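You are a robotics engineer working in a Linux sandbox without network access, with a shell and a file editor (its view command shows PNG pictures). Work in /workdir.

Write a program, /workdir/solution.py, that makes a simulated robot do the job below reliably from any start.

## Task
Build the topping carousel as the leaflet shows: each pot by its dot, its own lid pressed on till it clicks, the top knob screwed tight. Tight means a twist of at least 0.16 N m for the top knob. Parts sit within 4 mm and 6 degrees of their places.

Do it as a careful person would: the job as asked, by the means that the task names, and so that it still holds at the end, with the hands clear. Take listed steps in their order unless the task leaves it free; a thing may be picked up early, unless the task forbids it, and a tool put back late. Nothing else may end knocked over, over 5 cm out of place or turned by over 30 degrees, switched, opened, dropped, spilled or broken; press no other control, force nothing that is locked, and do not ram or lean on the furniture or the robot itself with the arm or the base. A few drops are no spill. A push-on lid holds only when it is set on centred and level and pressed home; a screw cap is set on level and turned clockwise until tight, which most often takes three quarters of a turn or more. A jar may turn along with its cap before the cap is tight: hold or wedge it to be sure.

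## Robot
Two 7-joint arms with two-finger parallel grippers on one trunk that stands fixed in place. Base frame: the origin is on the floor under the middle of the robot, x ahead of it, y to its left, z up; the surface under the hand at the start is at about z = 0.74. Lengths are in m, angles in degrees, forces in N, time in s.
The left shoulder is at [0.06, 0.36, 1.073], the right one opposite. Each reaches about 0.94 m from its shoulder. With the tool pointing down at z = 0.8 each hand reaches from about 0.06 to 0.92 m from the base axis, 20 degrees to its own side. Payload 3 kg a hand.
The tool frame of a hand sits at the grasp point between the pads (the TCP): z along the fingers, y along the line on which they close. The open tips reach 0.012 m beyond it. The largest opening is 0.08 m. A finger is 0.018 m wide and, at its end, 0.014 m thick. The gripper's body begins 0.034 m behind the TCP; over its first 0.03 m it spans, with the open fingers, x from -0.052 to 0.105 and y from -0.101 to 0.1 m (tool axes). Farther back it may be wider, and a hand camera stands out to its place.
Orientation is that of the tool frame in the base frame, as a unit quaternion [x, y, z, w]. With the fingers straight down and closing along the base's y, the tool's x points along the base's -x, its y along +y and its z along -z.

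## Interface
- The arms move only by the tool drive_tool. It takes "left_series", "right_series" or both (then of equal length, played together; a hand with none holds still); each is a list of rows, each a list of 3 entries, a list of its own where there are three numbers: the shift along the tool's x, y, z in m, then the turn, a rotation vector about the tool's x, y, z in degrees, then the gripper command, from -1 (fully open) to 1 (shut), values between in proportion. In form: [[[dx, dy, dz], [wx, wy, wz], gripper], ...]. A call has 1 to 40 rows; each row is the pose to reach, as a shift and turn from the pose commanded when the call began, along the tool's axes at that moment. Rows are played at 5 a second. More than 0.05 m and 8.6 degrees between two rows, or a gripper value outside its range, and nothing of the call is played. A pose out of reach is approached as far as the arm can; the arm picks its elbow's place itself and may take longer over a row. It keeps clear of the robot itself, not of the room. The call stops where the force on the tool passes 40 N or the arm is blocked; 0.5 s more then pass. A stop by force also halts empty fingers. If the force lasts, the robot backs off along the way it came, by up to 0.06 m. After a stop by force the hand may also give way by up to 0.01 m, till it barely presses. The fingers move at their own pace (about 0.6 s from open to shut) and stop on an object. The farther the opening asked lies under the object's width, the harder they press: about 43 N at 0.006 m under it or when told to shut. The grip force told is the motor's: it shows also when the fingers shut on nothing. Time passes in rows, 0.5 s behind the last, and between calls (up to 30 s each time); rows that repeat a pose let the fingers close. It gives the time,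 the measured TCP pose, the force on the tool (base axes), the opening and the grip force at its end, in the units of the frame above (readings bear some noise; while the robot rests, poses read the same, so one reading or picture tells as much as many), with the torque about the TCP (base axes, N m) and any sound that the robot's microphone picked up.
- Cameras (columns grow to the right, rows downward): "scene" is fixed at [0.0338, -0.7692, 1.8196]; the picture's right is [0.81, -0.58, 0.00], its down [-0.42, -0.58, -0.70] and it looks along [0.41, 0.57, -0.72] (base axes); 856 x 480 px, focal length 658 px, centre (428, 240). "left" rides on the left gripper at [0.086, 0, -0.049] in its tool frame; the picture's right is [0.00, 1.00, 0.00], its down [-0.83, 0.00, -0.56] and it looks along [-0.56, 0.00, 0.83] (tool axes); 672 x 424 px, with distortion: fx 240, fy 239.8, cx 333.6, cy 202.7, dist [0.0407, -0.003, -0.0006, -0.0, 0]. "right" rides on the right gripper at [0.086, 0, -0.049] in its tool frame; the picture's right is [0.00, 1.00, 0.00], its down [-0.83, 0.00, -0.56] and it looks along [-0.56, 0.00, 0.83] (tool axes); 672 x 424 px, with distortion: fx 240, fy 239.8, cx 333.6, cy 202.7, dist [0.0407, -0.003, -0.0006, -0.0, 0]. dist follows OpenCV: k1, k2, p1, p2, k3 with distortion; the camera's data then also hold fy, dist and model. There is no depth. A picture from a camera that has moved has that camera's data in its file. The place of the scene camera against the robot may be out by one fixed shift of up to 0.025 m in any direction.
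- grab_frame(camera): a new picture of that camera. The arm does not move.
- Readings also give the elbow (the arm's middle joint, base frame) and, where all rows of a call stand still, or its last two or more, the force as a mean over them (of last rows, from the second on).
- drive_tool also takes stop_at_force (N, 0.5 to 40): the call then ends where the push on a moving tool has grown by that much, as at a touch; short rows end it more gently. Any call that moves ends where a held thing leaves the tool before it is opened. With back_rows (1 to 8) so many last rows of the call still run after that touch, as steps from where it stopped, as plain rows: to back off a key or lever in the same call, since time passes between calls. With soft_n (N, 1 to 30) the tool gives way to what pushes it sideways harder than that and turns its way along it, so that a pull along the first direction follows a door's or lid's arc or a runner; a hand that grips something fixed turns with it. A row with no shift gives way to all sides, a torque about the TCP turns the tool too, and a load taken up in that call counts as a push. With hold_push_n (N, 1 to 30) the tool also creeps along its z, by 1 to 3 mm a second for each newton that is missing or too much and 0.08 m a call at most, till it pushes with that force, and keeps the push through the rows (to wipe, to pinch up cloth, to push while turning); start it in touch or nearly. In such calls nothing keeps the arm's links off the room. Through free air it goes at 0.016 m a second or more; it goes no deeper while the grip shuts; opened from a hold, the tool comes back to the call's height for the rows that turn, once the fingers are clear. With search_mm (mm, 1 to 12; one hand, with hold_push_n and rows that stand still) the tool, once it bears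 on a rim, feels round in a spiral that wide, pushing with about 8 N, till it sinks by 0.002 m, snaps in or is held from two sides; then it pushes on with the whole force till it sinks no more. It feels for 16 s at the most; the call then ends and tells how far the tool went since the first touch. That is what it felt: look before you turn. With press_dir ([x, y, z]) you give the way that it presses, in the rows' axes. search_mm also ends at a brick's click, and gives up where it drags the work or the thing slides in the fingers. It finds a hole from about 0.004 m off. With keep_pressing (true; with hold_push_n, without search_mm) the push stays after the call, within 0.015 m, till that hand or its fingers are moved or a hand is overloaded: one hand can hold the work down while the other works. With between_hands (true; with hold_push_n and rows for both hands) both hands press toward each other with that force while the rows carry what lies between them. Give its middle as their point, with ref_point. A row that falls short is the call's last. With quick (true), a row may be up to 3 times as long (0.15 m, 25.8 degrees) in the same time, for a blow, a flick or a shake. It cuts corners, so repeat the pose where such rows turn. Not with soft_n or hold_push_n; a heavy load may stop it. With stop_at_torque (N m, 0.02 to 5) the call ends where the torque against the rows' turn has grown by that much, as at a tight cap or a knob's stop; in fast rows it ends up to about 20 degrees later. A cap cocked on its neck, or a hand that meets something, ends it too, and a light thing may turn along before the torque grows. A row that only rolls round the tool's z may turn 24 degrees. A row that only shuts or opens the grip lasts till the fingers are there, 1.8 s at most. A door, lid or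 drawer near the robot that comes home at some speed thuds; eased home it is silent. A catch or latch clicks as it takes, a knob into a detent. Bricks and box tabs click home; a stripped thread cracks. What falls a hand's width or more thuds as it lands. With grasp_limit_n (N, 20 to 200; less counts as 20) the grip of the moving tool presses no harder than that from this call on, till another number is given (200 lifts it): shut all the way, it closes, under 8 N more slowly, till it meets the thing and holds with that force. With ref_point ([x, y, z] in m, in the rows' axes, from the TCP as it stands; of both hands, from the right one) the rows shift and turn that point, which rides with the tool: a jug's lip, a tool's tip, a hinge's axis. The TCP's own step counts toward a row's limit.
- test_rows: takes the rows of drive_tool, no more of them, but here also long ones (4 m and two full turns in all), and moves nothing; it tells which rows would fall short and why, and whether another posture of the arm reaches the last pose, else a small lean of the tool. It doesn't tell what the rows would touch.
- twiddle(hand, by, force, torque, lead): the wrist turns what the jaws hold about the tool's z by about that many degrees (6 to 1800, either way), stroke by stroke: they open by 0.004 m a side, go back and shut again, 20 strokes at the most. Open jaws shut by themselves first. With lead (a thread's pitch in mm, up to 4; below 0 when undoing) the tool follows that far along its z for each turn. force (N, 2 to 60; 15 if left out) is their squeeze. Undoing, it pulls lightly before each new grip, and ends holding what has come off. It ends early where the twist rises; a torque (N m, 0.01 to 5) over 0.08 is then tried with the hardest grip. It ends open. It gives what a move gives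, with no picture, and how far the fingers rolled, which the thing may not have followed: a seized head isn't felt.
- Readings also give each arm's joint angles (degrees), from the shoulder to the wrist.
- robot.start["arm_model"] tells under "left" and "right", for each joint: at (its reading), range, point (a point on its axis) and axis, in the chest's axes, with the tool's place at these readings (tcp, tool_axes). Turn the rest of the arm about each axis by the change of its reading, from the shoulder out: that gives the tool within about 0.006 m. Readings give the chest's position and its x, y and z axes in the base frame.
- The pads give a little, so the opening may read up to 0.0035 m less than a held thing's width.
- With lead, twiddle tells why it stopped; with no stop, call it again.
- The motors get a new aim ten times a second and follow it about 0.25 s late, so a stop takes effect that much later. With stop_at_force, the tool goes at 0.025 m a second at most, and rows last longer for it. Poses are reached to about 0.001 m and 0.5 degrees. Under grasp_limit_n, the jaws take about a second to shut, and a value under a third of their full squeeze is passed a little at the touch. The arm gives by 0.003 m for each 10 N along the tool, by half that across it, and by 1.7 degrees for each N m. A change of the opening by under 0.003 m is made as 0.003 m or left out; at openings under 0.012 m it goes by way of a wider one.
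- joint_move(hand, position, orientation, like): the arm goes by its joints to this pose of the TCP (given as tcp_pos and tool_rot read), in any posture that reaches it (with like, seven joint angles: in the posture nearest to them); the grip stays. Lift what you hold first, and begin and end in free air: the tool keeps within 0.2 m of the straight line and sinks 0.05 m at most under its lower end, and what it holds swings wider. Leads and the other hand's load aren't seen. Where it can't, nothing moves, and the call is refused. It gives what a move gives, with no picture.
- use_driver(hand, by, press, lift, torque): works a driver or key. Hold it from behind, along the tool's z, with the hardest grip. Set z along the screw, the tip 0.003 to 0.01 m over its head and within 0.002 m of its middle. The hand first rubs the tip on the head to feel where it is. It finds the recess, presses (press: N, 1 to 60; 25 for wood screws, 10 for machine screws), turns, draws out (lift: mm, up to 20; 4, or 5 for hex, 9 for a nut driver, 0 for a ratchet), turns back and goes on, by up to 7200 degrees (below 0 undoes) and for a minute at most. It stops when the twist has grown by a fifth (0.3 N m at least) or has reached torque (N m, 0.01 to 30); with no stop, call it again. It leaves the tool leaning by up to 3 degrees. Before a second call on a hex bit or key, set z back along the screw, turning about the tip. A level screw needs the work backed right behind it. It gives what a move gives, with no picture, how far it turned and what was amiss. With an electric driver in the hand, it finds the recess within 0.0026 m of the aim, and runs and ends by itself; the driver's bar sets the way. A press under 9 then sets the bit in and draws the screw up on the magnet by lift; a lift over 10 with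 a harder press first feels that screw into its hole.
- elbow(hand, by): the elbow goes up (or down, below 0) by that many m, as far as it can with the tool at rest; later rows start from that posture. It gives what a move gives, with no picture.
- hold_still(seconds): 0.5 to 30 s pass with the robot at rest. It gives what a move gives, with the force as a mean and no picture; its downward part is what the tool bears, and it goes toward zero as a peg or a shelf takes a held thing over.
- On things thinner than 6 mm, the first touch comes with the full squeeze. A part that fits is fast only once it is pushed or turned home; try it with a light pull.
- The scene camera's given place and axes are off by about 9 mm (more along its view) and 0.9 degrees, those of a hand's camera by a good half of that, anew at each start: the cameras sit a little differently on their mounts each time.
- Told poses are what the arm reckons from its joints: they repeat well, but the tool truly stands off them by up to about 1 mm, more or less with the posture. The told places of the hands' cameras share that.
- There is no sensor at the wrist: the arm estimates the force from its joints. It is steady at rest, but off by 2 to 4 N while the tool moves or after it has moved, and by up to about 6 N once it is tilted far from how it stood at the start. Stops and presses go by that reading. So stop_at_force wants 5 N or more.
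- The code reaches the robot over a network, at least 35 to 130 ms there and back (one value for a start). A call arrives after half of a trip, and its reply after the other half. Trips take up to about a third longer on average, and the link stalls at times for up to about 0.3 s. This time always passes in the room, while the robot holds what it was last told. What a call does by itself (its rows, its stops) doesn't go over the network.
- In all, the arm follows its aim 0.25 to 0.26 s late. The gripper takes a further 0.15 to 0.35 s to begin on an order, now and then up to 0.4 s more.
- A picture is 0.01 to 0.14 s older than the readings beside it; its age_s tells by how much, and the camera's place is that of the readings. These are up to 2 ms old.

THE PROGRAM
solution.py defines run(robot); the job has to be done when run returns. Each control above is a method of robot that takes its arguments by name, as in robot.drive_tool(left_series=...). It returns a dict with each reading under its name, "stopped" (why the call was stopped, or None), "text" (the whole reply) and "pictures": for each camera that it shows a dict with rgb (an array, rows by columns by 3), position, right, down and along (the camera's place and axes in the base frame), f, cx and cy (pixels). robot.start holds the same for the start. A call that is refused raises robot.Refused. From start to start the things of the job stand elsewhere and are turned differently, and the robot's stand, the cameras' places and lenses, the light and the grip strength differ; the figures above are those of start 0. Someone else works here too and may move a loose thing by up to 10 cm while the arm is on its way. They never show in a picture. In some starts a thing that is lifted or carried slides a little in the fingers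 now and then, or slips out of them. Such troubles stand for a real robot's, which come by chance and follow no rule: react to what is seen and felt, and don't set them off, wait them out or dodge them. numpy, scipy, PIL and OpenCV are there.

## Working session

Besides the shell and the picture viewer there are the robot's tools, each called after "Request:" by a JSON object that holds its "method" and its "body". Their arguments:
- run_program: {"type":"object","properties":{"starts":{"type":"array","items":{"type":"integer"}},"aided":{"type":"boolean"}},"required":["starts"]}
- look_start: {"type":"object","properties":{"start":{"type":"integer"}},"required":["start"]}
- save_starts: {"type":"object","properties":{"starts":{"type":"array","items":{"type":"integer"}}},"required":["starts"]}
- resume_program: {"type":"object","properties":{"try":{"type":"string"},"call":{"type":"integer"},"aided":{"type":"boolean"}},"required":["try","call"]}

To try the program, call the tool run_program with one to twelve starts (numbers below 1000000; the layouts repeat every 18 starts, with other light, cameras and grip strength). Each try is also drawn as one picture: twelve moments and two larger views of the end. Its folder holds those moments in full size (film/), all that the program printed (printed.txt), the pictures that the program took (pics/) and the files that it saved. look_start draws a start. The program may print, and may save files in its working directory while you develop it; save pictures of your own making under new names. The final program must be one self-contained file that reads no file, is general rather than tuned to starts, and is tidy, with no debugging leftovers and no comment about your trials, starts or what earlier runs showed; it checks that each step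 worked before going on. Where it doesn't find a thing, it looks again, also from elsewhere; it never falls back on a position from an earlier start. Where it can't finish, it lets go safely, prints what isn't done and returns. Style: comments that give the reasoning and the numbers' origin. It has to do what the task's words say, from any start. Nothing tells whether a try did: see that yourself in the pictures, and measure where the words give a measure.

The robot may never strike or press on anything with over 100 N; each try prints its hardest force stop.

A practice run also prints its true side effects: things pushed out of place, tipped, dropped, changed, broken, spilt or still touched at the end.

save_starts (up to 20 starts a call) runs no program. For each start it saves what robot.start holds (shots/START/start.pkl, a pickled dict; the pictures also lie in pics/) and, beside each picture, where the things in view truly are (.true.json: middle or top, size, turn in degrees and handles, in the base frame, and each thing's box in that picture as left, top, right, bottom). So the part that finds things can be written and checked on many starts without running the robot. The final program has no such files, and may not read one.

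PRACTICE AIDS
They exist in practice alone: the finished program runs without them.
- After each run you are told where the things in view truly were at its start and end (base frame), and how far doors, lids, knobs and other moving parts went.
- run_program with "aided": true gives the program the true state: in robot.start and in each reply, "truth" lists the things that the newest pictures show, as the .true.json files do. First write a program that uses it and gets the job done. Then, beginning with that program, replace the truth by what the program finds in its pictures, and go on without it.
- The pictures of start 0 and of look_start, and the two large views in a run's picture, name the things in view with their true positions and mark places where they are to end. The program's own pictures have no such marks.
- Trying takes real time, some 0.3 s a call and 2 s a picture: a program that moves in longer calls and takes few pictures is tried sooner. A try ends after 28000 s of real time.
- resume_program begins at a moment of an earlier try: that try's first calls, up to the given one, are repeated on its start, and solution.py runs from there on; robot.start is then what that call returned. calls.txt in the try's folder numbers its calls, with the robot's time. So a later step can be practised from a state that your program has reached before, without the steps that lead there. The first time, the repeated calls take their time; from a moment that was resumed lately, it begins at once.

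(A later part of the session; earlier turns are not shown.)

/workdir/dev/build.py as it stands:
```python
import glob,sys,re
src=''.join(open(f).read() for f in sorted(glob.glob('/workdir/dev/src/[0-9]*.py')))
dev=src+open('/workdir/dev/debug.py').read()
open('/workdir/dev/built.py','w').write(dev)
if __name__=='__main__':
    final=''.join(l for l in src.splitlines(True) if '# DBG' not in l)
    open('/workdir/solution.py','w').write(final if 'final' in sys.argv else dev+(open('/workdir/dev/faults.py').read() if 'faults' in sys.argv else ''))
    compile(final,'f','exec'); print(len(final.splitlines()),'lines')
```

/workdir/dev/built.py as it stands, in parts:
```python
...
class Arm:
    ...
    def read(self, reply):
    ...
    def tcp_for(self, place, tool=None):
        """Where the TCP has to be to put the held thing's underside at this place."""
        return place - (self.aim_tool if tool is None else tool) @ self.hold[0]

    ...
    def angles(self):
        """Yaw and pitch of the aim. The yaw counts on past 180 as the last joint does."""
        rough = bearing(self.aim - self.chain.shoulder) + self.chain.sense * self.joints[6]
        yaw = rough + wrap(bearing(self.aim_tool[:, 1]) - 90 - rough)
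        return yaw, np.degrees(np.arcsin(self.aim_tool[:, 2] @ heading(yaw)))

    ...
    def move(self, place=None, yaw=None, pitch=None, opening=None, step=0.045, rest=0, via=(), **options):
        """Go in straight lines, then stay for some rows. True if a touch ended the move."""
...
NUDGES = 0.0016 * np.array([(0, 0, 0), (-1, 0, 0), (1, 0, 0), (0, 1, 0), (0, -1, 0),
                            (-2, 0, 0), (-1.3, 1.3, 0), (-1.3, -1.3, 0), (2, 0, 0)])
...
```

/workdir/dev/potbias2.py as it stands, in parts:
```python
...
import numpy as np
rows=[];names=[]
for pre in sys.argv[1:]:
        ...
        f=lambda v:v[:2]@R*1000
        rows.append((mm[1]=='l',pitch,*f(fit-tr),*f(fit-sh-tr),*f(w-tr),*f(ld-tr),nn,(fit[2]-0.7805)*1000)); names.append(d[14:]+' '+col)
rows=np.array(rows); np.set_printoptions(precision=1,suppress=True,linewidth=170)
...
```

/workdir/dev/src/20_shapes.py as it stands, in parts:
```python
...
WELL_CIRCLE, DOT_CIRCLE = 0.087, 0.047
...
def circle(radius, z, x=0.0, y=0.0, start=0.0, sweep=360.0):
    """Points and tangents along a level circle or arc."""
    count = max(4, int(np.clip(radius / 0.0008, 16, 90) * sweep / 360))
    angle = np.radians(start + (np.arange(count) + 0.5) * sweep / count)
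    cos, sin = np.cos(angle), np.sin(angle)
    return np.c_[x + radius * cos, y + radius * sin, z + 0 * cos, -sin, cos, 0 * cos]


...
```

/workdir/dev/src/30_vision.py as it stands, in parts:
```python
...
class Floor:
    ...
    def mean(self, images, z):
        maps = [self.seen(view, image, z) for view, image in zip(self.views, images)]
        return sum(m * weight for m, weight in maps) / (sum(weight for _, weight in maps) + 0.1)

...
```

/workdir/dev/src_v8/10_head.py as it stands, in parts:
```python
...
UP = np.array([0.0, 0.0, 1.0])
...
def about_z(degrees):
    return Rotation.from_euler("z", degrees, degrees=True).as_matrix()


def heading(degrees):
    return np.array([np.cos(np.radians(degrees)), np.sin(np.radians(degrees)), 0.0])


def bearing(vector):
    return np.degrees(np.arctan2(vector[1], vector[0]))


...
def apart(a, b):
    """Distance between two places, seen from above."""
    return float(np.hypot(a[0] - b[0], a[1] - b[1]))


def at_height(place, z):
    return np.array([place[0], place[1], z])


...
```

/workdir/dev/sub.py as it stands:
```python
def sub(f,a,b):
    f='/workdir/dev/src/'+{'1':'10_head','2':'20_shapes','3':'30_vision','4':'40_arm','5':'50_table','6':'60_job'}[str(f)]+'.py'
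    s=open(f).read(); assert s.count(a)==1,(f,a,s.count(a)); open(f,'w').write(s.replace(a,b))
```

```bash
cd /workdir/dev; python3 - <<'EOF'
s=open('potbias2.py').read()
s=s.replace("rows.append((mm[1]=='l',pitch,","r_=np.linalg.norm((fit-T)[:2]); cl=[f(T+(fit-T)*np.clip(r_,0.087-q,0.087+q)/r_-tr) for q in (0,0.0005,0.001,0.0015)]; CL.append(cl); RR.append(r_)\n        rows.append((mm[1]=='l',pitch,")
s=s.replace("rows=[];","CL=[];RR=[];rows=[];")
s+='''
CL=np.array(CL); print(np.percentile(RR,[0,5,25,50,75,95,100])*1000)
for q in range(4):
    e=rows[:,8:10]-rows[:,2:4]+CL[:,q]; print(q,e.mean(0),e.std(0),np.percentile(np.linalg.norm(e,axis=1),[50,75,90,97,100]))
e=rows[:,8:10]; print(e.mean(0),e.std(0),np.percentile(np.linalg.norm(e,axis=1),[50,75,90,97,100]))
'''
open('potbias3.py','w').write(s)
EOF
python3 potbias3.py 036 037 038 039 040 041 043 044 045 | tail -6; sed -n 1,140p src/20_shapes.py
```

```text
[84.5 85.7 86.4 86.8 87.1 87.7 91.7]
0 [-0.  -0.1] [1.1 0.7] [1.1 1.5 2.  2.6 3.3]
1 [ 0.1 -0.1] [1.  0.7] [1.  1.4 1.9 2.3 3.3]
2 [ 0.2 -0. ] [1.  0.7] [1.  1.4 2.  2.2 3.8]
3 [ 0.2 -0. ] [1.  0.7] [1.  1.4 2.  2.2 4.2]
[ 0.2 -0. ] [1.2 0.7] [1.  1.4 2.  2.4 4.5]
# ---------------------------------------------------------------------------- the parts

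# The turntable's dots, counter-clockwise from its own x axis, as the leaflet draws them.
DOTS = ("orange", "purple", "yellow", "red", "white", "green")
ORDER = ("ring", "turntable",
         *(f"{colour} {kind}" for kind in ("pot", "lid")
           for colour in ("yellow", "purple", "orange", "green", "white", "red")),
         "spacer", "tier", "knob", "green bottle", "red bottle")
FLAT = ("turntable", "tier")                   # the two wide parts, whose yaw matters
WELL_CIRCLE, DOT_CIRCLE = 0.087, 0.047
TIER_WELL = 0.054        # from the tier's bore to either bottle well


def circle(radius, z, x=0.0, y=0.0, start=0.0, sweep=360.0):
    """Points and tangents along a level circle or arc."""
    count = max(4, int(np.clip(radius / 0.0008, 16, 90) * sweep / 360))
    angle = np.radians(start + (np.arange(count) + 0.5) * sweep / count)
    cos, sin = np.cos(angle), np.sin(angle)
    return np.c_[x + radius * cos, y + radius * sin, z + 0 * cos, -sin, cos, 0 * cos]


def hidden(points, eye, cylinders):
    """Which points are hidden from the eye by upright cylinders (x, y, r, low, high)."""
    x, y, radius, low, high = cylinders.T
    ray = eye - points
    rise = np.where(abs(ray[:, 2:]) < 1e-6, 1e-6, ray[:, 2:])
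    ends = (low - points[:, 2:]) / rise, (high - 2e-4 - points[:, 2:]) / rise
    first, last = np.maximum(np.minimum(*ends), 0), np.minimum(np.maximum(*ends), 1)
    dx, dy = x - points[:, :1], y - points[:, 1:2]
    nearest = (dx * ray[:, :1] + dy * ray[:, 1:2]) / ((ray[:, :2] ** 2).sum(1)[:, None] + 1e-12)
    nearest = np.minimum(np.maximum(nearest, first), last)
    miss = np.hypot(dx - nearest * ray[:, :1], dy - nearest * ray[:, 1:2])
    return ((first < last) & (miss < radius - 2e-4)).any(1)


class Shape:
    """A part's form, with the origin in the middle of its underside.

    profile: (radius, height) of its turned body; edges: its sharp edges;
    core: (radius, height) of level discs that show its colour;
    grip: where along its axis it is held, and the opening read then;
    fallen: the same for when it has fallen over.
    """

    def __init__(self, profile, edges, core, grip=None, fallen=None, plates=()):
        self.profile, self.edges, self.core = np.array(profile), np.vstack(edges), core
        self.grip, self.fallen = grip, fallen or grip
        self.walls = np.array([(*a, *b) for a, b in itertools.pairwise(profile)
                               if b[1] - a[1] > 0.003])
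        steps = [(0, 0, r0 + (r1 - r0) * (i + (r1 < r0)) / n,
                  z0 + (z1 - z0) * i / n, z0 + (z1 - z0) * (i + 1) / n)
                 for r0, z0, r1, z1 in self.walls
                 for n in [1 if r0 == r1 else 4] for i in range(n)]
        self.cylinders = np.array(steps + list(plates))
        self.pieces = [np.vstack([circle(radius, z, x, y)[:, :3] for z in (low, high)])
                       for x, y, radius, low, high in self.cylinders]
        self.sole, self.height = self.profile[0, 0], self.profile[-1, 1]
        self.radius = max(np.hypot(*piece[:, :2].T).max() for piece in self.pieces)
        underside = [circle(radius, 0)[:, :3] for radius in np.arange(0.01, self.sole, 0.02)]
        self.skin = np.vstack(self.pieces + underside)[::2]

    def outline(self, eye):
        """Points and tangents of the edges and silhouettes that show from this eye."""
        parts = [self.edges]
        distance, azimuth = np.hypot(*eye[:2]), np.arctan2(eye[1], eye[0])
        for r0, z0, r1, z1 in self.walls:
            slope = (r1 - r0) / (z1 - z0)
            cosine = (r0 + slope * (eye[2] - z0)) / max(distance, 1e-6)
            if abs(cosine) < 0.95:
                along = np.linspace(0.15, 0.85, int(np.clip((z1 - z0) / 0.003, 3, 16)))
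                radius, z = r0 + (r1 - r0) * along, z0 + (z1 - z0) * along
                for angle in azimuth + np.arccos(cosine) * np.array([-1, 1]):
                    cos, sin = np.cos(angle), np.sin(angle)
                    parts.append(np.c_[radius * cos, radius * sin, z,
                                       np.tile([slope * cos, slope * sin, 1], (len(z), 1))])
        parts = np.vstack(parts)
        return parts[~hidden(parts[:, :3], eye, self.cylinders)]


def around(radius, size, z):
    return [circle(size, z, *(radius * heading(60 * i))[:2]) for i in range(6)]


BORE = 0.0053
TIER_SIDES = np.array([(x, y, 0.014, 1, 0, 0) for x in np.linspace(-0.05, 0.05, 16)
                       for y in (-0.027, 0.027)])
SHAPES = {
    "foot": Shape([(0.0943, 0), (0.0943, 0.024), (0.005, 0.024), (0.005, 0.166),
                   (0.004, 0.166), (0.004, 0.179)],
                  [circle(0.0943, 0.024)], [(0.085, 0.024)]),
    "ring": Shape([(0.027, 0), (0.027, 0.012)],
                  [circle(0.027, 0), circle(0.027, 0.012), circle(BORE, 0.012)],
                  [(0.023, 0.012)], grip=(0.0148, 0.0517), fallen=(0.006, 0.0525)),
    "turntable": Shape([(0.12, 0), (0.12, 0.014), (0.017, 0.014), (0.017, 0.04)],
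                       [circle(0.12, 0.014), circle(0.017, 0.04), circle(BORE, 0.04),
                        *around(WELL_CIRCLE, 0.0245, 0.014), *around(DOT_CIRCLE, 0.0083, 0.014)],
                       [(0.11, 0.014)], grip=(0.0295, 0.0338)),
    "pot": Shape([(0.0228, 0), (0.0263, 0.0323), (0.0244, 0.0323), (0.0244, 0.043)],
                 [circle(0.0228, 0), circle(0.0263, 0.0323), circle(0.0244, 0.043),
                  circle(0.0218, 0.043)],
                 [(0.019, 0.012), (0.021, 0.04)], grip=(0.034, 0.0502), fallen=(0.03, 0.0502)),
    "lid": Shape([(0.028, 0), (0.028, 0.015)],
                 [circle(0.028, 0), circle(0.024, 0), circle(0.028, 0.015)],
                 [(0.024, 0.015)], grip=(0.016, 0.054), fallen=(0.0075, 0.055)),
    "spacer": Shape([(0.013, 0), (0.013, 0.06)],
                    [circle(0.013, 0), circle(0.013, 0.06), circle(BORE, 0.06)],
                    [(0.01, 0.01), (0.01, 0.03), (0.01, 0.055)], grip=(0.045, 0.025)),
    "tier": Shape([(0.013, 0.014), (0.013, 0.03)],
                  [circle(0.013, 0.03), circle(BORE, 0.03), TIER_SIDES,
                   circle(0.019, 0.014, TIER_WELL), circle(0.019, 0.014, -TIER_WELL),
                   circle(0.027, 0.014, 0.053, 0, -90, 180), circle(0.027, 0.014, -0.053, 0, 90, 180)],
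                  [(0.024, 0.014)], grip=(0.0285, 0.025),
                  plates=[(x, 0, 0.027, 0, 0.014) for x in np.linspace(-0.053, 0.053, 7)]),
    "knob": Shape([(0.0157, 0), (0.0157, 0.023), (0.0087, 0.0284)],
                  [circle(0.0157, 0), circle(0.004, 0), circle(0.0157, 0.023), circle(0.0087, 0.0284)],
                  [(0.012, 0.01), (0.012, 0.023)], grip=(0.016, 0.0313)),
    "bottle": Shape([(0.018, 0), (0.018, 0.0548), (0.0088, 0.07), (0.0088, 0.076),
                     (0.0098, 0.076), (0.0098, 0.09)],
                    [circle(0.018, 0.0015), circle(0.018, 0.019), circle(0.018, 0.042),
                     circle(0.0098, 0.09)],
                    [(0.012, 0.008), (0.012, 0.055), (0.007, 0.082)],
                    grip=(0.082, 0.0204), fallen=(0.045, 0.0355)),
}
SPINDLE_TIP = TABLE_Z + SHAPES["foot"].height
# Height above the table of each part that goes on the spindle: the parts below it, added up.
STACK = {"ring": 0.024, "turntable": 0.036, "spacer": 0.076, "tier": 0.136, "knob": 0.166}


def dip(pitch):
    """How much lower a leaning fingertip (0.018 wide, 0.012 long) reaches than an upright one."""
    lean = np.radians(abs(pitch))
    return 0.009 * np.sin(lean) - 0.012 * (1 - np.cos(lean))


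class Thing:
    """One part and what is known of its whereabouts."""

    def __init__(self, kind, colour):
        self.kind, self.colour, self.shape = kind, colour, SHAPES[kind]
        self.name = f"{colour} {kind}" if kind in ("pot", "lid", "bottle") else kind
```

```bash
cd /workdir/dev; cp -r src src_v9; cat > e1.py <<'EOF'
import sys; sys.path.insert(0,'/workdir/dev')
from sub import sub
sub(5,'''            guide = self[f"{thing.colour} pot"]
            return guide, guide.pos + 0.0323 * UP, guide.top
''','''            # A lid hides much of the pot below it, but the well keeps the pot on its circle.
            guide, hub = self[f"{thing.colour} pot"], self["turntable"].pos
            radius = WELL_CIRCLE + np.clip(apart(guide.pos, hub) - WELL_CIRCLE, -0.0005, 0.0005)
            middle = hub + radius * heading(bearing(guide.pos - hub))
            return guide, at_height(middle, guide.pos[2] + 0.0323), guide.top
''')
sub(6,'''        self.came_from = []                    # where the held part stood, if on the ground
''','''        self.nudges = collections.defaultdict(lambda: itertools.cycle(NUDGES))
        self.came_from = []                    # where the held part stood, if on the ground
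''')
sub(6,'''        to the side: rubbing round would only spin the turntable."""
        thing = arm.held
        for offset in NUDGES @ about_z(arm.angles()[0]).T:
            if offset.any():
                arm.move(arm.tcp_for(at_height(seat + offset, mouth + 0.006)), step=0.003, rest=1)
''','''        to the side: rubbing round would only spin the turntable. A lid can tip on the rim and
        so seem to sink, which is why a later attempt goes on with the places not yet tried."""
        thing = arm.held
        for count, nudge in enumerate(itertools.islice(self.nudges[thing.name], len(NUDGES))):
            if count or nudge.any():
                place = at_height(seat + about_z(arm.angles()[0]) @ nudge, mouth + 0.006)
                arm.move(arm.tcp_for(place), step=0.003, rest=1)
''')
EOF
python3 e1.py; grep -n "seat(" src/*.py | grep -v "def " | cut -c1-150; cat src/10_head.py | head -80; grep -n "something has been moved" -B12 ../runs/045_start84/notes.txt | cut -c1-170
```

```text
src/30_vision.py:90:            self.set_seat(np.zeros(3), np.eye(3), views)
src/30_vision.py:97:        self.set_seat(shift, turn, views)
src/30_vision.py:265:            camera.set_seat(camera.shift + step[-6:-3],
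src/50_table.py:85:        off = thing.pos - self.seat(thing)[1]
src/50_table.py:92:        thing.pos, thing.rot = at_height(place, self.seat(thing)[1][2]), about_z(thing.yaw)
src/50_table.py:266:            self.settle(bottle, self.seat(bottle)[1])
src/50_table.py:346:            starts.insert(0, [thing.put(self.seat(thing)[1], about_z(spin)) for spin in spins])
src/60_job.py:188:            camera.fit_seat(views, anchor)
src/60_job.py:304:        seat = self.table.seat(thing)[1]
src/60_job.py:311:        return self.table.seat(thing)[2] + (0.025 if thing.kind in STACK else 0.035)
src/60_job.py:314:        guide, seat, _ = self.table.seat(thing)
src/60_job.py:337:            if away_from or self.grip_to_seat(thing.put(spot, thing.rot)):
src/60_job.py:426:        places = thing.pos, self.table.seat(thing)[1]
src/60_job.py:444:        elif grip := self.grip_to_seat(thing):
src/60_job.py:531:            guide, seat, _ = table.seat(thing)
src/60_job.py:545:            if apart(table.seat(thing)[1], seat) < 0.012:
src/60_job.py:547:        _, seat, mouth = table.seat(thing)
src/60_job.py:561:        _, seat, mouth = table.seat(thing)
src/60_job.py:573:                seat = table.seat(thing)[1]
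"""Builds the topping carousel of the leaflet.

Order of the leaflet: bearing ring, turntable, six pots, six lids, spacer column,
bottle tier, knob, two bottles.

Everything is found with the hand cameras. Each part has a small model of its edges,
which is fitted to the pictures. The same fit, over views from several sides, tells how
each camera sits on its mount. A part is looked at again just before it is gripped,
in the fingers just before it is set down, and once more after the hand has left it.

Lengths are in m and angles in degrees. The sizes of parts and hand were measured in
hand-camera pictures and by the grip's opening, unless the robot's description gives them.
"""
import collections
import contextlib
import copy
import itertools

import cv2
import numpy as np
from scipy.linalg import block_diag
from scipy.spatial.transform import Rotation

TABLE_Z = 0.74           # given with the robot
TRAY_FLOOR = 0.004       # the trays' floors lie this far above the table
TRAY_RIM = 0.009         # and their rims this far
UP = np.array([0.0, 0.0, 1.0])


class Trouble(Exception):
    """A step went wrong in a way that a fresh look and another try may mend."""


def about_z(degrees):
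    return Rotation.from_euler("z", degrees, degrees=True).as_matrix()


def heading(degrees):
    return np.array([np.cos(np.radians(degrees)), np.sin(np.radians(degrees)), 0.0])


def bearing(vector):
    return np.degrees(np.arctan2(vector[1], vector[0]))


def wrap(degrees, period=360):
    return (degrees + period / 2) % period - period / 2


def apart(a, b):
    """Distance between two places, seen from above."""
    return float(np.hypot(a[0] - b[0], a[1] - b[1]))


def at_height(place, z):
    return np.array([place[0], place[1], z])


def ramp(x, zero, one):
    return np.clip((x - zero) / (one - zero), 0, 1)


def tool_rotation(yaw, pitch):
    """The tool's axes, with the jaws closing along a level line.

    At yaw 0 and pitch 0 the fingers point down and the camera is on the robot's side.
    A pitch above 0 lowers the camera; one below 0 lifts it over the fingertips.
    """
    yaw, pitch = np.broadcast_arrays(yaw, pitch)
    turn = Rotation.from_euler("ZY", np.stack([yaw, -pitch], -1), degrees=True)
    return turn.as_matrix() @ np.diag([-1.0, 1.0, -1.0])


723-333  792.4 confirm turntable [0.5869 0.1786 0.776 ] [0.1 0.4 0. ] yaw 88.6 tilt 0.0 e 0.68 c 0.86
724-333  792.4 dots 3.9 0 3.9
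725-333  792.4 confirm white lid [0.6603 0.1332 0.8123] [-0.5  0.6 -0.5] yaw 2.1 tilt 1.1 e 0.71 c 0.88
726-333  792.4 SEATED white lid [-0.5  0.6 -0.5] tilt 1.1 turn 0.0
727-333  792.4 ===== red lid advance
728-333  792.4 grip red lid (2.33, 'right', 150.0, 15.0, 0.0, 90.0)
729-333  792.4 route right cost 0.84 top 0.886 low 0.837 aside 0.00 n 13
730-334  797.7     mv r goal [ 0.4364 -0.2685  0.8329] 150/15 err [-0.8  0.2  0.6] F [-0.2 -0.7  0.1] w 0.0706 j [ -39   10   48  151    3   34 -143]  
731-335  797.7 confirm red lid [ 0.4367 -0.2676  0.7387] [ 0.3  0.9 -1.3] yaw -0.0 tilt 0.0 e 0.72 c 0.48
732-335  797.7 face red lid eye 0.79 match 0.18
733-336  801.0     mv r goal [ 0.4367 -0.2676  0.777 ] 150/15 err [0.1 0.1 0.6] F [ 0.1 -0.1  1.2] w 0.0706 j [ -31   22   37  149  -11   25 -134] stop_at_f=7 
734-337  801.0 confirm red lid [ 0.4366 -0.2665  0.7399] [-0.1  1.  -0.1] yaw -0.0 tilt 0.0 e 0.08 c 0.00
735:337  801.0 TROUBLE red lid something has been moved
```

```bash
cd /workdir/dev; cat src/40_arm.py; sed -n 140,260p src/20_shapes.py
```

```text
# ---------------------------------------------------------------------------- moving

SAG = 0.02               # a thing can slide this far down between the pads before it drops out
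# Where a hand waits while the other one works, and its yaw there.
PARKING = {"left": (np.array([0.33, 0.47, 1.15]), 0), "right": (np.array([0.33, -0.55, 1.15]), -20)}


class Chain:
    """An arm's joints, to judge poses before the arm is sent there."""

    def __init__(self, model, chest):
        self.at, self.range = np.radians(model["at"]), np.array(model["range"], float)
        self.points = np.array(model["point"]) + chest
        self.axes = np.array(model["axis"]) / np.linalg.norm(model["axis"], axis=1)[:, None]
        self.cross = np.cross(np.eye(3), self.axes[:, None])
        self.tcp = np.array(model["tcp"]) + chest
        self.tool = Rotation.from_matrix(np.transpose(model["tool_axes"])).as_matrix()
        self.shoulder, self.sense = self.points[0], -np.sign(self.axes[0, 2])

    def forward(self, angles):
        turn, shift = np.tile(np.eye(3), (len(angles), 1, 1)), np.zeros((len(angles), 3))
        points, axes = [], []
        for point, axis, cross, angle in zip(self.points, self.axes, self.cross, (angles - self.at).T):
            points.append(turn @ point + shift)
            axes.append(turn @ axis)
            angle = angle[:, None, None]
            turn = turn @ (np.eye(3) + np.sin(angle) * cross + (1 - np.cos(angle)) * (cross @ cross))
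            shift = points[-1] - turn @ point
        return turn @ self.tcp + shift, turn @ self.tool, np.stack(points, 1), np.stack(axes, 1)

    def solve(self, tcps, yaws, tools):
        """How strained the arm is at each pose (infinite if out of reach), and its joints'
        angles there, with the elbow straight up."""
        azimuth = np.arctan2(*(tcps - self.shoulder).T[1::-1])
        angles = np.tile(np.radians([0, 30, 0, 110, 0, 50, 0]), (len(tcps), 1))
        angles[:, 0], angles[:, 6] = -self.sense * azimuth, self.sense * (np.radians(yaws) - azimuth)
        for damping in [1e-3] * 7 + [3e-5] * 7:
            tcp, tool, points, axes = self.forward(angles)
            # A radian counts as 0.2 m, the length of hand and wrist.
            twist = Rotation.from_matrix(tools @ tool.transpose(0, 2, 1)).as_rotvec()
            error = np.c_[tcps - tcp, 0.2 * twist]
            slopes = np.concatenate([np.cross(axes, tcp[:, None] - points), 0.2 * axes], 2)
            slopes[:, 2] = 0
            normal = slopes.transpose(0, 2, 1) @ slopes + damping * np.eye(6)
            change = (slopes @ np.linalg.solve(normal, error[..., None]))[..., 0]
            angles += change / np.maximum(1, abs(change).max(1) / 0.4)[:, None]
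            angles[:, 3] = np.maximum(angles[:, 3], np.radians(28))
        angles = np.degrees(angles)
        # The controller stops stretching 27 degrees short of the elbow's end. Elsewhere it may
        # pick a slightly different posture, so strain begins well before a joint's end.
        low, high = self.range.T
        spare = np.minimum(angles - low - [8, 8, 0, 28, 8, 8, 8], high - angles - 8)
        strain = (np.maximum([37, 27, 0, 28, 37, 32, 39] - spare, 0) ** 2).sum(1) / 25 ** 2
        feasible = (np.linalg.norm(error, axis=1) < 0.002) & (spare > 0).all(1)
        return np.where(feasible, strain, np.inf), angles


class Arm:
    """One arm. Rows count from the pose last commanded, which no reply tells, so it is
    tracked here as the aim."""

    def __init__(self, robot, side):
        self.robot, self.side = robot, side
        self.chain = Chain(robot.start["arm_model"][side], np.array(robot.start["chest position"]))
        self.heard, self.parked = "", False
        # The other arm's shoulder and the middle of its parked hand.
        self.neighbour = np.array([self.chain.shoulder * [1, -1, 1],
                                   PARKING["right" if side == "left" else "left"][0] + 0.08 * UP])
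        # The thing in the fingers: its place and axes in the tool frame, and the opening on it.
        self.held = self.hold = self.span = None
        self.read(robot.start)
        self.aim, self.aim_tool, self.opening = self.tcp, self.tool, OPEN
        picture = robot.start["pictures"].get(side) or self.picture()
        self.camera = Camera(picture, self.tcp, self.tool)

    def read(self, reply):
        self.tcp = np.array(reply[f"{self.side}_tcp_pos"])
        self.tool = Rotation.from_quat(reply[f"{self.side}_tool_rot"]).as_matrix()
        self.width = reply[f"{self.side}_width"]
        self.force = np.array(reply[f"{self.side}_contact_force"])
        self.joints = reply[f"{self.side}_joint angles"]
        self.heard += str(reply.get("heard") or "")
        if self.held:
            self.held.pos = self.tcp + self.tool @ self.hold[0]
            self.held.rot = self.tool @ self.hold[1]

    def take(self, thing):
        """From now on the thing rides with the tool, as it lies now."""
        self.held, self.span = thing, self.width
        self.hold = (thing.pos - self.tcp) @ self.tool, self.tool.T @ thing.rot

    def load(self):
        """Points on the held thing, in the tool frame. One whose pose is in doubt may hang lower."""
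        if not self.held:
            return np.zeros((0, 3))
        points = self.hold[0] + self.held.shape.skin @ self.hold[1].T
        return np.vstack([points, points - SAG * self.tool[2]]) if self.held.doubted else points

    def tcp_for(self, place, tool=None):
        """Where the TCP has to be to put the held thing's underside at this place."""
        return place - (self.aim_tool if tool is None else tool) @ self.hold[0]

    def picture(self):
        return self.robot.grab_frame(camera=self.side)["pictures"][self.side]

    def look(self):
        return View(self.picture(), self.camera, self.width)

    def angles(self):
        """Yaw and pitch of the aim. The yaw counts on past 180 as the last joint does."""
        rough = bearing(self.aim - self.chain.shoulder) + self.chain.sense * self.joints[6]
        yaw = rough + wrap(bearing(self.aim_tool[:, 1]) - 90 - rough)
        return yaw, np.degrees(np.arcsin(self.aim_tool[:, 2] @ heading(yaw)))

    def pose(self):
        return np.array([*self.aim, *self.angles()])

    def order(self, control, **arguments):
        try:
            reply = getattr(self.robot, control)(**arguments)
        except self.robot.Refused as refusal:
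            raise Trouble(f"the robot refused: {refusal}") from refusal
        self.read(reply)
        return reply

    def move(self, place=None, yaw=None, pitch=None, opening=None, step=0.045, rest=0, via=(), **options):
        """Go in straight lines, then stay for some rows. True if a touch ended the move."""
        start, goal = self.pose(), self.pose()
        for part, value in ((slice(3), place), (3, yaw), (4, pitch)):
            goal[part] = start[part] if value is None else value
        self.opening = self.opening if opening is None else opening
        self.parked = False
        poses = []
        for a, b in itertools.pairwise([start, *via, goal]):
            # A row may turn 8.6 degrees; 7 leaves room to take out a small sideways lean.
            count = int(max(np.linalg.norm((b - a)[:3]) / step, np.linalg.norm((b - a)[3:]) / 7)) + 1
            poses.extend(np.linspace(a, b, count + 1)[1:])
        poses = np.array(poses + [goal] * rest)
        while len(poses):
            # A call takes 40 rows, and its turns have to stay under half a turn.
            count = (np.linalg.norm(poses[:40, 3:] - poses[0, 3:], axis=1) < 150).sum()
            if self.play(poses[:count], options):
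                return True
            poses = poses[count:]
        return False

    def play(self, poses, options):
        origin, tools = self.aim, tool_rotation(poses[:, 3], poses[:, 4])
        turns = Rotation.from_matrix(self.aim_tool.T @ tools).as_rotvec(degrees=True)
        grip = float(np.clip(1 - 2 * self.opening / OPEN, -1, 1))
        rows = [[shift.tolist(), turn.tolist(), grip]
                for shift, turn in zip((poses[:, :3] - origin) @ self.aim_tool, turns)]
        reply = self.order("drive_tool", **{f"{self.side}_series": rows}, **options)
        note(self, reply, poses[-1], options)  # DBG
        stopped = reply["stopped"]
        short = "out of reach" in reply["text"] and np.linalg.norm(self.tcp - poses[-1, :3]) > 0.003
        self.aim, self.aim_tool = poses[-1, :3], tools[-1]
        if stopped and "row's line" in stopped:
            along = (self.aim - origin) / (np.linalg.norm(self.aim - origin) + 1e-9)
            self.aim = origin + along * (along @ (self.tcp - origin))
        elif stopped or short or "search_mm" in options:
            self.aim, self.aim_tool = self.tcp, self.tool
        else:
            self.follow_reading()
        if self.held and self.width < self.span - 0.006:
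            self.held.doubted, self.held = True, None
            raise Trouble("it slipped out of the fingers")
        if short:
            raise Trouble("a pose was out of reach")
        if stopped and not options:
            raise Trouble(stopped)
        return bool(stopped)

    def straighten(self, place, yaw):
        """Go there by the joints and end with the elbow up. Under rows it wanders round, and
        near the shoulder it can flip over, until a joint is at its end."""
        tool = tool_rotation([yaw], [0])
        # Should the robot find no way, a stop farther ahead leaves the arm more room to unwind.
        for stop in place + np.outer([0, 0.05, 0.1, 0.15, 0.2], heading(0)):
            angles = self.chain.solve(stop[None], [yaw], tool)[1][0]
            with contextlib.suppress(Trouble):
                self.order("joint_move", hand=self.side, position=stop.tolist(), like=angles.tolist(),
                           orientation=Rotation.from_matrix(tool[0]).as_quat().tolist())
                break
        else:
            raise Trouble(f"the {self.side} arm found no way to unwind")
        self.aim, self.aim_tool = stop, tool[0]
        self.follow_reading()
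        note("straighten", self.side, self.joints, apart(stop, place))  # DBG
        if apart(stop, place):
            self.move(place)

    def follow_reading(self):
        """The tool scatters by 0.5 mm about the commanded pose, so a reading corrects the aim
        only in part, unless they differ by much more, as they do after a push."""
        gap = self.tcp - self.aim
        turn = Rotation.from_matrix(self.tool @ self.aim_tool.T).as_rotvec()
        self.aim = self.aim + gap * (1 if np.linalg.norm(gap) > 0.003 else 0.15)
        turn *= 1 if np.linalg.norm(turn) > np.radians(2) else 0.15
        self.aim_tool = Rotation.from_rotvec(turn).as_matrix() @ self.aim_tool

    def lower(self, z, step=0.0015, force=6):
        """Lower the held thing's underside to z, or till it touches. Contacts are stiff
        (3.3 N a mm) and a stop comes 0.3 s late, hence the short steps."""
        return self.move(self.tcp_for(at_height(self.aim + self.aim_tool @ self.hold[0], z)),
                         step=step, stop_at_force=force)

    def feel_along(self, *places, force=7):
        """Go slowly from place to place. False if a touch ends the way early."""
        return not any(self.move(place, step=0.005, stop_at_force=force) for place in places)

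    def rise(self, by):
        self.move(self.aim + by * UP, step=0.025, rest=1)

    def withdraw(self, z):
        """Raise the hand to at least z. An arm that is stretched too far for that draws in a little."""
        for _ in range(6):
            try:
                return self.rise(max(0, z - self.aim[2]))
            except Trouble:
                with contextlib.suppress(Trouble):
                    self.move(self.aim - 0.02 * heading(bearing(self.aim - self.chain.shoulder)))
        raise Trouble(f"the {self.side} hand could not be raised")

    def twiddle(self, degrees, torque):
        """Turn the knob down its M8 thread (1.25 mm a turn). True if it would go no farther:
        the twist reached that torque, or the pads slipped, as they do from about 0.35 N m on."""
        reply = self.order("twiddle", hand=self.side, by=degrees, force=30, torque=torque, lead=1.25)
        self.aim, self.aim_tool, self.opening = self.tcp, self.tool, self.width
        note("twiddle", self.tcp, self.width, reply.get("fingers rolled"), reply["stopped"], reply.get("heard"), reply[f"{self.side}_torque"], reply["text"][-200:].split("strokes")[-1].replace("\n", "|"))  # DBG
        stopped = reply["stopped"]
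        if stopped and "torque" not in stopped and "too hard" not in stopped:
            raise Trouble(stopped)
        return bool(stopped)

    def let_go(self):
        """Open no wider than it takes: the neighbours are close."""
        self.held = None
        self.move(opening=self.span + CLEARANCE, rest=2)

    def body(self, poses, width):
        """For poses (x, y, z, yaw, pitch): the strain, and points all over hand, load and forearm."""
        tools = tool_rotation(poses[:, 3], poses[:, 4])
        strain, angles = self.chain.solve(poses[:, :3], poses[:, 3], tools)
        joints, axes = self.chain.forward(np.radians(angles))[2:]
        pads_shut = finger_boxes(width - CLEARANCE)[[0, 3]]
        own = np.vstack([surface([*finger_boxes(width), *pads_shut], 0.006), BODY, self.load()])
        back = axes[:, 4] * self.chain.sense
        wrist = np.stack([np.cross(axes[:, 5], back), axes[:, 5], back], 1)
        points = np.hstack([poses[:, None, :3] + own @ tools.transpose(0, 2, 1),
                            joints[:, 4:5] + FOREARM @ wrist, joints[:, 3:4] + 0.08 * HALF_BALL])
        # Shoulder and hand are each about 0.1 m in radius, and the controller keeps a gap to them.
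        near = np.linalg.norm(points[:, ::7, None] - self.neighbour, axis=3).min((1, 2))
        return strain + 8 * ramp(near, 0.2, 0.13), points

        self.name = f"{colour} {kind}" if kind in ("pot", "lid", "bottle") else kind
        self.pos, self.rot = None, np.eye(3)
        self.done = self.doubted = False

    def put(self, pos, rot):
        """The same thing in another pose."""
        other = copy.copy(self)
        other.pos, other.rot = pos, rot
        return other

    def turn_over(self):
        self.pos, self.rot = self.to_base(self.shape.height * UP), self.rot * [1, -1, -1]

    @property
    def yaw(self):
        return bearing(self.rot[:, 0])

    @property
    def tilt(self):
        return np.degrees(np.arccos(np.clip(self.rot[2, 2], -1, 1)))

    @property
    def plumb(self):
        """Whether its axis is taken to be exactly upright, either way up."""
        return abs(self.rot[2, 2]) > 1 - 1e-8

    @property
    def top(self):
        return self.to_base(self.shape.skin)[:, 2].max()

    @property
    def bottom(self):
        return self.to_base(self.shape.skin)[:, 2].min()

    @property
    def width(self):
        return (self.shape.grip if self.tilt < 35 else self.shape.fallen)[1]

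    def grip_point(self, yaw, pitch, shallow):
        """Where the TCP goes. A shallow grip (up to 1) draws the hand back, to reach farther or
        to stay over a rim, but leaves 0.005 m of the thing's axis between the fingertips."""
        point = self.to_base([0, 0, (self.shape.grip if self.tilt < 35 else self.shape.fallen)[0]])
        if self.tilt < 35:
            point[2] += dip(pitch)
        else:
            point[2] = max(point[2], self.bottom + 0.016 + dip(pitch))
        crest = max(self.pos[2], self.to_base(self.shape.height * UP)[2])
        leeway = np.clip(crest + dip(pitch) - point[2] + 0.007, 0, 0.012)
        return point - shallow * leeway * tool_rotation(yaw, pitch)[..., 2]

    def to_base(self, points):
        return self.pos + np.asarray(points) @ self.rot.T

    def to_own(self, points):
        return (points - self.pos) @ self.rot

    def outline(self, view, others=()):
        """Edge points and tangents that this view should show, in the base frame."""
        own = self.shape.outline(self.to_own(view.eye))
        points, tangents = self.to_base(own[:, :3]), own[:, 3:] @ self.rot.T
        keep = view.sees(points) & self.in_the_open(points, view, others)
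        return points[keep], tangents[keep]

    def pierces(self, other):
        """Whether its axis, short of either end, goes through the other thing's underside."""
        ends = other.to_own(self.to_base(np.outer([0.004, self.shape.height - 0.004], UP)))
        lowest = other.shape.cylinders[other.shape.cylinders[:, 3] == 0]
        return hidden(ends[:1], ends[1], np.c_[lowest[:, :4], np.full(len(lowest), 0.002)])[0]

    def in_plain_view(self, view, others):
        whole = self.shape.outline(self.to_own(view.eye))
        return len(self.outline(view, others)[0]) > 0.7 * len(whole)

    def in_the_open(self, points, view, others):
        shown = np.ones(len(points), bool)
        for other in others:
            if other.name != self.name and apart(other.pos, self.pos) < other.shape.radius + 0.15:
                shown &= ~hidden(other.to_own(points), other.to_own(view.eye), other.shape.cylinders)
        return shown
```

```bash
cd /workdir; python3 dev/build.py; python3 -m pyflakes solution.py 2>&1 | head; wc -l solution.py
```

```text
2099 lines
python3.13: No module named pyflakes
2183 solution.py
```

Request:
{"method": "run_program", "body": {"starts": [84,86,87,88,89,90], "aided": true}}

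```text
start 84: the program ran to its end; ended at 1024 s after 340 calls; force stops 0; side effects: none; picture: runs/046_start84/film.png
truly, at the start (base frame, m): marble foot middle [0.587, 0.178, 0.829], turned 41.0 degrees; bearing ring middle [0.766, 0.598, 0.75], turned -90.0 degrees; turntable middle [0.606, 0.458, 0.764], turned -90.0 degrees; salsa pot middle [0.603, -0.094, 0.765], turned -90.0 degrees; sour cream pot middle [0.683, -0.003, 0.765], turned 94.0 degrees; guacamole pot middle [0.384, 0.034, 0.761], turned -133.0 degrees; cheese dip pot middle [0.685, -0.094, 0.765], turned -90.0 degrees; pickled onion pot middle [0.603, -0.012, 0.765], turned -90.0 degrees; sweet corn pot middle [0.521, -0.094, 0.765], turned -90.0 degrees; spacer column middle [0.563, 0.679, 0.77], turned -155.0 degrees; bottle tier middle [0.773, 0.44, 0.759], turned -90.0 degrees; red sauce bottle middle [0.75, 0.009, 0.789], turned -167.0 degrees; green sauce bottle middle [0.891, -0.057, 0.785], turned -25.0 degrees; red lid middle [0.437, -0.268, 0.747], turned 44.0 degrees; white lid middle [0.603, -0.176, 0.751], turned -90.0 degrees; green lid middle [0.778, -0.376, 0.747], turned 139.0 degrees
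truly, at the end (base frame, m): marble foot middle [0.587, 0.178, 0.829], turned 41.0 degrees; turntable middle [0.587, 0.179, 0.796], turned -91.0 degrees; salsa pot middle [0.585, 0.093, 0.802], turned -88.0 degrees; sour cream pot middle [0.661, 0.135, 0.802], turned -156.0 degrees; guacamole pot middle [0.663, 0.222, 0.802], turned -134.0 degrees; cheese dip pot middle [0.587, 0.265, 0.802], turned 139.0 degrees; pickled onion pot middle [0.513, 0.223, 0.802], turned -91.0 degrees; sweet corn pot middle [0.511, 0.137, 0.802], turned -31.0 degrees; spacer column middle [0.587, 0.178, 0.846], turned -155.0 degrees; bottle tier middle [0.587, 0.178, 0.89], turned -91.0 degrees; red sauce bottle middle [0.588, 0.232, 0.925], turned -167.0 degrees; green sauce bottle middle [0.586, 0.124, 0.925], turned 34.0 degrees; red lid middle [0.585, 0.093, 0.82], turned -15.0 degrees; white lid middle [0.661, 0.135, 0.82], turned -87.0 degrees; green lid middle [0.663, 0.222, 0.82], turned -169.0 degrees; orange lid middle [0.587, 0.265, 0.82], turned -37.0 degrees
The carousel is built.

start 86: the program ran to its end; ended at 1067 s after 378 calls; force stops 0; side effects: none; picture: runs/046_start86/film.png
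truly, at the start (base frame, m): marble foot middle [0.614, 0.236, 0.829], turned 166.0 degrees; bearing ring middle [0.573, 0.791, 0.746], turned -99.0 degrees; turntable middle [0.606, 0.508, 0.764], turned -90.0 degrees; salsa pot middle [0.603, -0.044, 0.765], turned -90.0 degrees; sour cream pot middle [0.752, 0.032, 0.765], turned -86.0 degrees; guacamole pot middle [0.521, 0.038, 0.765], turned -90.0 degrees; cheese dip pot middle [0.685, -0.044, 0.765], turned -90.0 degrees; pickled onion pot middle [0.603, 0.038, 0.765], turned -90.0 degrees; sweet corn pot middle [0.521, -0.044, 0.765], turned -90.0 degrees; spacer column middle [0.403, 0.654, 0.77], turned -84.0 degrees; bottle tier middle [0.773, 0.49, 0.759], turned -90.0 degrees; red sauce bottle middle [0.876, 0.215, 0.785], turned -106.0 degrees; green sauce bottle middle [0.849, 0.013, 0.785], turned 129.0 degrees; red lid middle [0.51, -0.216, 0.751], turned 77.0 degrees; white lid middle [0.603, -0.126, 0.751], turned -90.0 degrees; green lid middle [0.761, -0.319, 0.747], turned 31.0 degrees
truly, at the end (base frame, m): turntable middle [0.614, 0.236, 0.796], turned -95.0 degrees; salsa pot middle [0.607, 0.15, 0.802], turned -45.0 degrees; sour cream pot middle [0.685, 0.186, 0.802], turned -110.0 degrees; guacamole pot middle [0.691, 0.273, 0.802], turned -147.0 degrees; pickled onion pot middle [0.542, 0.286, 0.802], turned -94.0 degrees; sweet corn pot middle [0.536, 0.199, 0.802], turned -34.0 degrees; bottle tier middle [0.614, 0.236, 0.89], turned -95.0 degrees; red sauce bottle middle [0.618, 0.29, 0.925], turned 133.0 degrees; green sauce bottle middle [0.609, 0.181, 0.925], turned 149.0 degrees; red lid middle [0.607, 0.15, 0.82], turned 108.0 degrees; white lid middle [0.685, 0.186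, 0.82], turned -89.0 degrees; green lid middle [0.691, 0.273, 0.82], turned 31.0 degrees; orange lid middle [0.62, 0.321, 0.82], turned -30.0 degrees; purple lid middle [0.542, 0.286, 0.82], turned -92.0 degrees; yellow lid middle [0.536, 0.199, 0.82], turned -114.0 degrees; top knob middle [0.614, 0.236, 0.921], turned 11.0 degrees
green pot: it slipped out of the fingers
red pot: something has been moved
The carousel is built.

start 87: the program ran to its end; ended at 1014 s after 353 calls; force stops 0; side effects: none; picture: runs/046_start87/film.png
truly, at the start (base frame, m): marble foot middle [0.667, 0.174, 0.829], turned -95.0 degrees; bearing ring middle [0.816, 0.575, 0.75], turned -95.0 degrees; turntable middle [0.644, 0.45, 0.764], turned -95.0 degrees; salsa pot middle [0.653, -0.094, 0.765], turned -90.0 degrees; sour cream pot middle [0.805, -0.016, 0.765], turned -5.0 degrees; guacamole pot middle [0.571, -0.012, 0.765], turned -90.0 degrees; cheese dip pot middle [0.735, -0.094, 0.765], turned -90.0 degrees; pickled onion pot middle [0.653, -0.012, 0.765], turned -90.0 degrees; sweet corn pot middle [0.571, -0.094, 0.765], turned -90.0 degrees; spacer column middle [0.61, 0.744, 0.77], turned -32.0 degrees; bottle tier middle [0.809, 0.417, 0.759], turned -95.0 degrees; red sauce bottle middle [0.827, 0.107, 0.785], turned 145.0 degrees; green sauce bottle middle [0.43, -0.04, 0.785], turned -117.0 degrees; red lid middle [0.392, -0.18, 0.747], turned -145.0 degrees; white lid middle [0.653, -0.176, 0.751], turned -90.0 degrees; green lid middle [0.734, -0.267, 0.751], turned -87.0 degrees
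truly, at the end (base frame, m): turntable middle [0.667, 0.175, 0.796], turned -102.0 degrees; sour cream pot middle [0.731, 0.116, 0.802], turned -2.0 degrees; guacamole pot middle [0.75, 0.201, 0.802], turned -96.0 degrees; pickled onion pot middle [0.603, 0.233, 0.802], turned -96.0 degrees; sweet corn pot middle [0.585, 0.148, 0.802], turned -47.0 degrees; bottle tier middle [0.667, 0.174, 0.89], turned -101.0 degrees; red sauce bottle middle [0.678, 0.228, 0.925], turned 146.0 degrees; green sauce bottle middle [0.656, 0.121, 0.925], turned -87.0 degrees; red lid middle [0.648, 0.09, 0.82], turned -105.0 degrees; white lid middle [0.731, 0.116, 0.82], turned -10.0 degrees; green lid middle [0.75, 0.201, 0.82], turned -58.0 degrees; orange lid middle [0.685, 0.259, 0.82], turned -42.0 degrees; purple lid middle [0.603, 0.233, 0.82], turned -95.0 degrees; yellow lid middle [0.585, 0.148, 0.82], turned -17.0 degrees; top knob middle [0.667, 0.174, 0.921], turned 107.0 degrees
The carousel is built.

start 88: the program ran to its end; ended at 1092 s after 387 calls; force stops 0; side effects: none; picture: runs/046_start88/film.png
truly, at the start (base frame, m): marble foot middle [0.6, 0.233, 0.829], turned -4.0 degrees; bearing ring middle [0.778, 0.66, 0.75], turned -28.0 degrees; turntable middle [0.606, 0.508, 0.764], turned -90.0 degrees; salsa pot middle [0.603, -0.044, 0.765], turned -90.0 degrees; sour cream pot middle [0.685, 0.038, 0.765], turned -90.0 degrees; guacamole pot middle [0.404, 0.064, 0.761], turned 96.0 degrees; cheese dip pot middle [0.685, -0.044, 0.765], turned -90.0 degrees; pickled onion pot middle [0.611, 0.03, 0.765], turned 84.0 degrees; sweet corn pot middle [0.521, -0.044, 0.765], turned -90.0 degrees; spacer column middle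 [0.442, 0.766, 0.77], turned 29.0 degrees; bottle tier middle [0.773, 0.49, 0.759], turned -90.0 degrees; red sauce bottle middle [0.748, 0.146, 0.785], turned 89.0 degrees; green sauce bottle middle [0.902, 0.099, 0.785], turned -31.0 degrees; red lid middle [0.516, -0.335, 0.747], turned 36.0 degrees; white lid middle [0.603, -0.126, 0.751], turned -90.0 degrees; green lid middle [0.639, -0.317, 0.747], turned 29.0 degrees
truly, at the end (base frame, m): marble foot middle [0.6, 0.233, 0.829], turned -4.0 degrees; turntable middle [0.6, 0.234, 0.796], turned -93.0 degrees; salsa pot middle [0.595, 0.147, 0.802], turned -91.0 degrees; sour cream pot middle [0.673, 0.187, 0.802], turned -93.0 degrees; guacamole pot middle [0.678, 0.274, 0.802], turned 93.0 degrees; cheese dip pot middle [0.605, 0.32, 0.802], turned -129.0 degrees; pickled onion pot middle [0.527, 0.28, 0.802], turned 10.0 degrees; sweet corn pot middle [0.523, 0.195, 0.802], turned -34.0 degrees; spacer column middle [0.6, 0.234, 0.846], turned 29.0 degrees; bottle tier middle [0.6, 0.233, 0.89], turned -93.0 degrees; red sauce bottle middle [0.603, 0.288, 0.925], turned 89.0 degrees; green sauce bottle middle [0.596, 0.179, 0.925], turned -2.0 degrees; red lid middle [0.595, 0.147, 0.82], turned 37.0 degrees; white lid middle [0.673, 0.187, 0.82], turned -89.0 degrees; green lid middle [0.678, 0.274, 0.82], turned 30.0 degrees; orange lid middle [0.605, 0.32, 0.82], turned -41.0 degrees
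orange pot: something has been moved
The carousel is built.

start 89: the program ran to its end; ended at 956 s after 335 calls; force stops 0; side effects: none; picture: runs/046_start89/film.png
truly, at the start (base frame, m): marble foot middle [0.67, 0.288, 0.829], turned -76.0 degrees; bearing ring middle [0.816, 0.698, 0.75], turned -90.0 degrees; turntable middle [0.656, 0.558, 0.764], turned -90.0 degrees; salsa pot middle [0.653, 0.006, 0.765], turned -90.0 degrees; sour cream pot middle [0.735, 0.088, 0.765], turned -90.0 degrees; guacamole pot middle [0.571, 0.088, 0.765], turned -90.0 degrees; cheese dip pot middle [0.735, 0.006, 0.765], turned -90.0 degrees; pickled onion pot middle [0.653, 0.088, 0.765], turned -90.0 degrees; sweet corn pot middle [0.571, 0.006, 0.765], turned -90.0 degrees; spacer column middle [0.485, 0.477, 0.77], turned 123.0 degrees; bottle tier middle [0.823, 0.54, 0.759], turned -90.0 degrees; red sauce bottle middle [0.876, 0.171, 0.785], turned 123.0 degrees; green sauce bottle middle [0.604, -0.29, 0.785], turned 55.0 degrees; red lid middle [0.456, -0.224, 0.747], turned -27.0 degrees; white lid middle [0.653, -0.076, 0.751], turned -90.0 degrees; green lid middle [0.896, -0.204, 0.747], turned 71.0 degrees
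truly, at the end (base frame, m): turntable middle [0.67, 0.288, 0.796], turned -94.0 degrees; salsa pot middle [0.664, 0.203, 0.802], turned -104.0 degrees; sour cream pot middle [0.742, 0.24, 0.802], turned -93.0 degrees; guacamole pot middle [0.748, 0.326, 0.802], turned -93.0 degrees; cheese dip pot middle [0.676, 0.374, 0.802], turned -61.0 degrees; pickled onion pot middle [0.599, 0.336, 0.802], turned -95.0 degrees; sweet corn pot middle [0.593, 0.251, 0.802], turned -95.0 degrees; spacer column middle [0.671, 0.288, 0.846], turned 122.0 degrees; bottle tier middle [0.671, 0.288, 0.89], turned -94.0 degrees; red sauce bottle middle [0.674, 0.343, 0.925], turned 13.0 degrees; green sauce bottle middle [0.667, 0.233, 0.925], turned 135.0 degrees; red lid middle [0.664, 0.203, 0.82], turned 22.0 degrees; white lid middle [0.742, 0.24, 0.82], turned -89.0 degrees; green lid middle [0.748, 0.326, 0.82], turned 131.0 degrees; orange lid middle [0.676, 0.374, 0.82], turned -39.0 degrees; purple lid middle [0.599, 0.336, 0.82], turned -92.0 degrees
The carousel is built.

start 90: the program ran to its end; ended at 1174 s after 410 calls; force stops 0; side effects: none; picture: runs/046_start90/film.png
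truly, at the start (base frame, m): marble foot middle [0.622, 0.129, 0.829], turned 70.0 degrees; bearing ring middle [0.766, 0.548, 0.75], turned -90.0 degrees; turntable middle [0.606, 0.408, 0.764], turned -90.0 degrees; salsa pot middle [0.603, -0.144, 0.765], turned -90.0 degrees; sour cream pot middle [0.747, -0.064, 0.765], turned 23.0 degrees; guacamole pot middle [0.521, -0.062, 0.765], turned -90.0 degrees; cheese dip pot middle [0.685, -0.144, 0.765], turned -90.0 degrees; pickled onion pot middle [0.602, -0.049, 0.765], turned 31.0 degrees; sweet corn pot middle [0.521, -0.144, 0.765], turned -90.0 degrees; spacer column middle [0.406, 0.632, 0.77], turned -39.0 degrees; bottle tier middle [0.773, 0.39, 0.759], turned -90.0 degrees; red sauce bottle middle [0.833, 0.039, 0.785], turned -138.0 degrees; green sauce bottle middle [0.934, -0.163, 0.785], turned -77.0 degrees; red lid middle [0.589, -0.446, 0.747], turned -128.0 degrees; white lid middle [0.603, -0.226, 0.751], turned -90.0 degrees; green lid middle [0.738, -0.401, 0.747], turned -67.0 degrees
truly, at the end (base frame, m): marble foot middle [0.622, 0.129, 0.829], turned 70.0 degrees; turntable middle [0.622, 0.129, 0.796], turned -91.0 degrees; salsa pot middle [0.621, 0.043, 0.802], turned -90.0 degrees; sour cream pot middle [0.697, 0.085, 0.802], turned 23.0 degrees; guacamole pot middle [0.698, 0.171, 0.802], turned -88.0 degrees; cheese dip pot middle [0.623, 0.216, 0.802], turned -129.0 degrees; pickled onion pot middle [0.548, 0.173, 0.802], turned -48.0 degrees; sweet corn pot middle [0.547, 0.088, 0.802], turned -96.0 degrees; spacer column middle [0.622, 0.129, 0.846], turned -39.0 degrees; bottle tier middle [0.622, 0.129, 0.89], turned -90.0 degrees; red sauce bottle middle [0.623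, 0.184, 0.925], turned -158.0 degrees; green sauce bottle middle [0.622, 0.074, 0.925], turned -6.0 degrees; red lid middle [0.621, 0.043, 0.82], turned -128.0 degrees; white lid middle [0.697, 0.085, 0.82], turned -87.0 degrees; green lid middle [0.698, 0.171, 0.82], turned -37.0 degrees; orange lid middle [0.623, 0.216, 0.82], turned -47.0 degrees
ring: something has been moved
yellow pot: it slipped out of the fingers
green lid: it slipped out of the fingers
tier: it slipped out of the fingers
knob: it slipped out of the fingers
The carousel is built.
```

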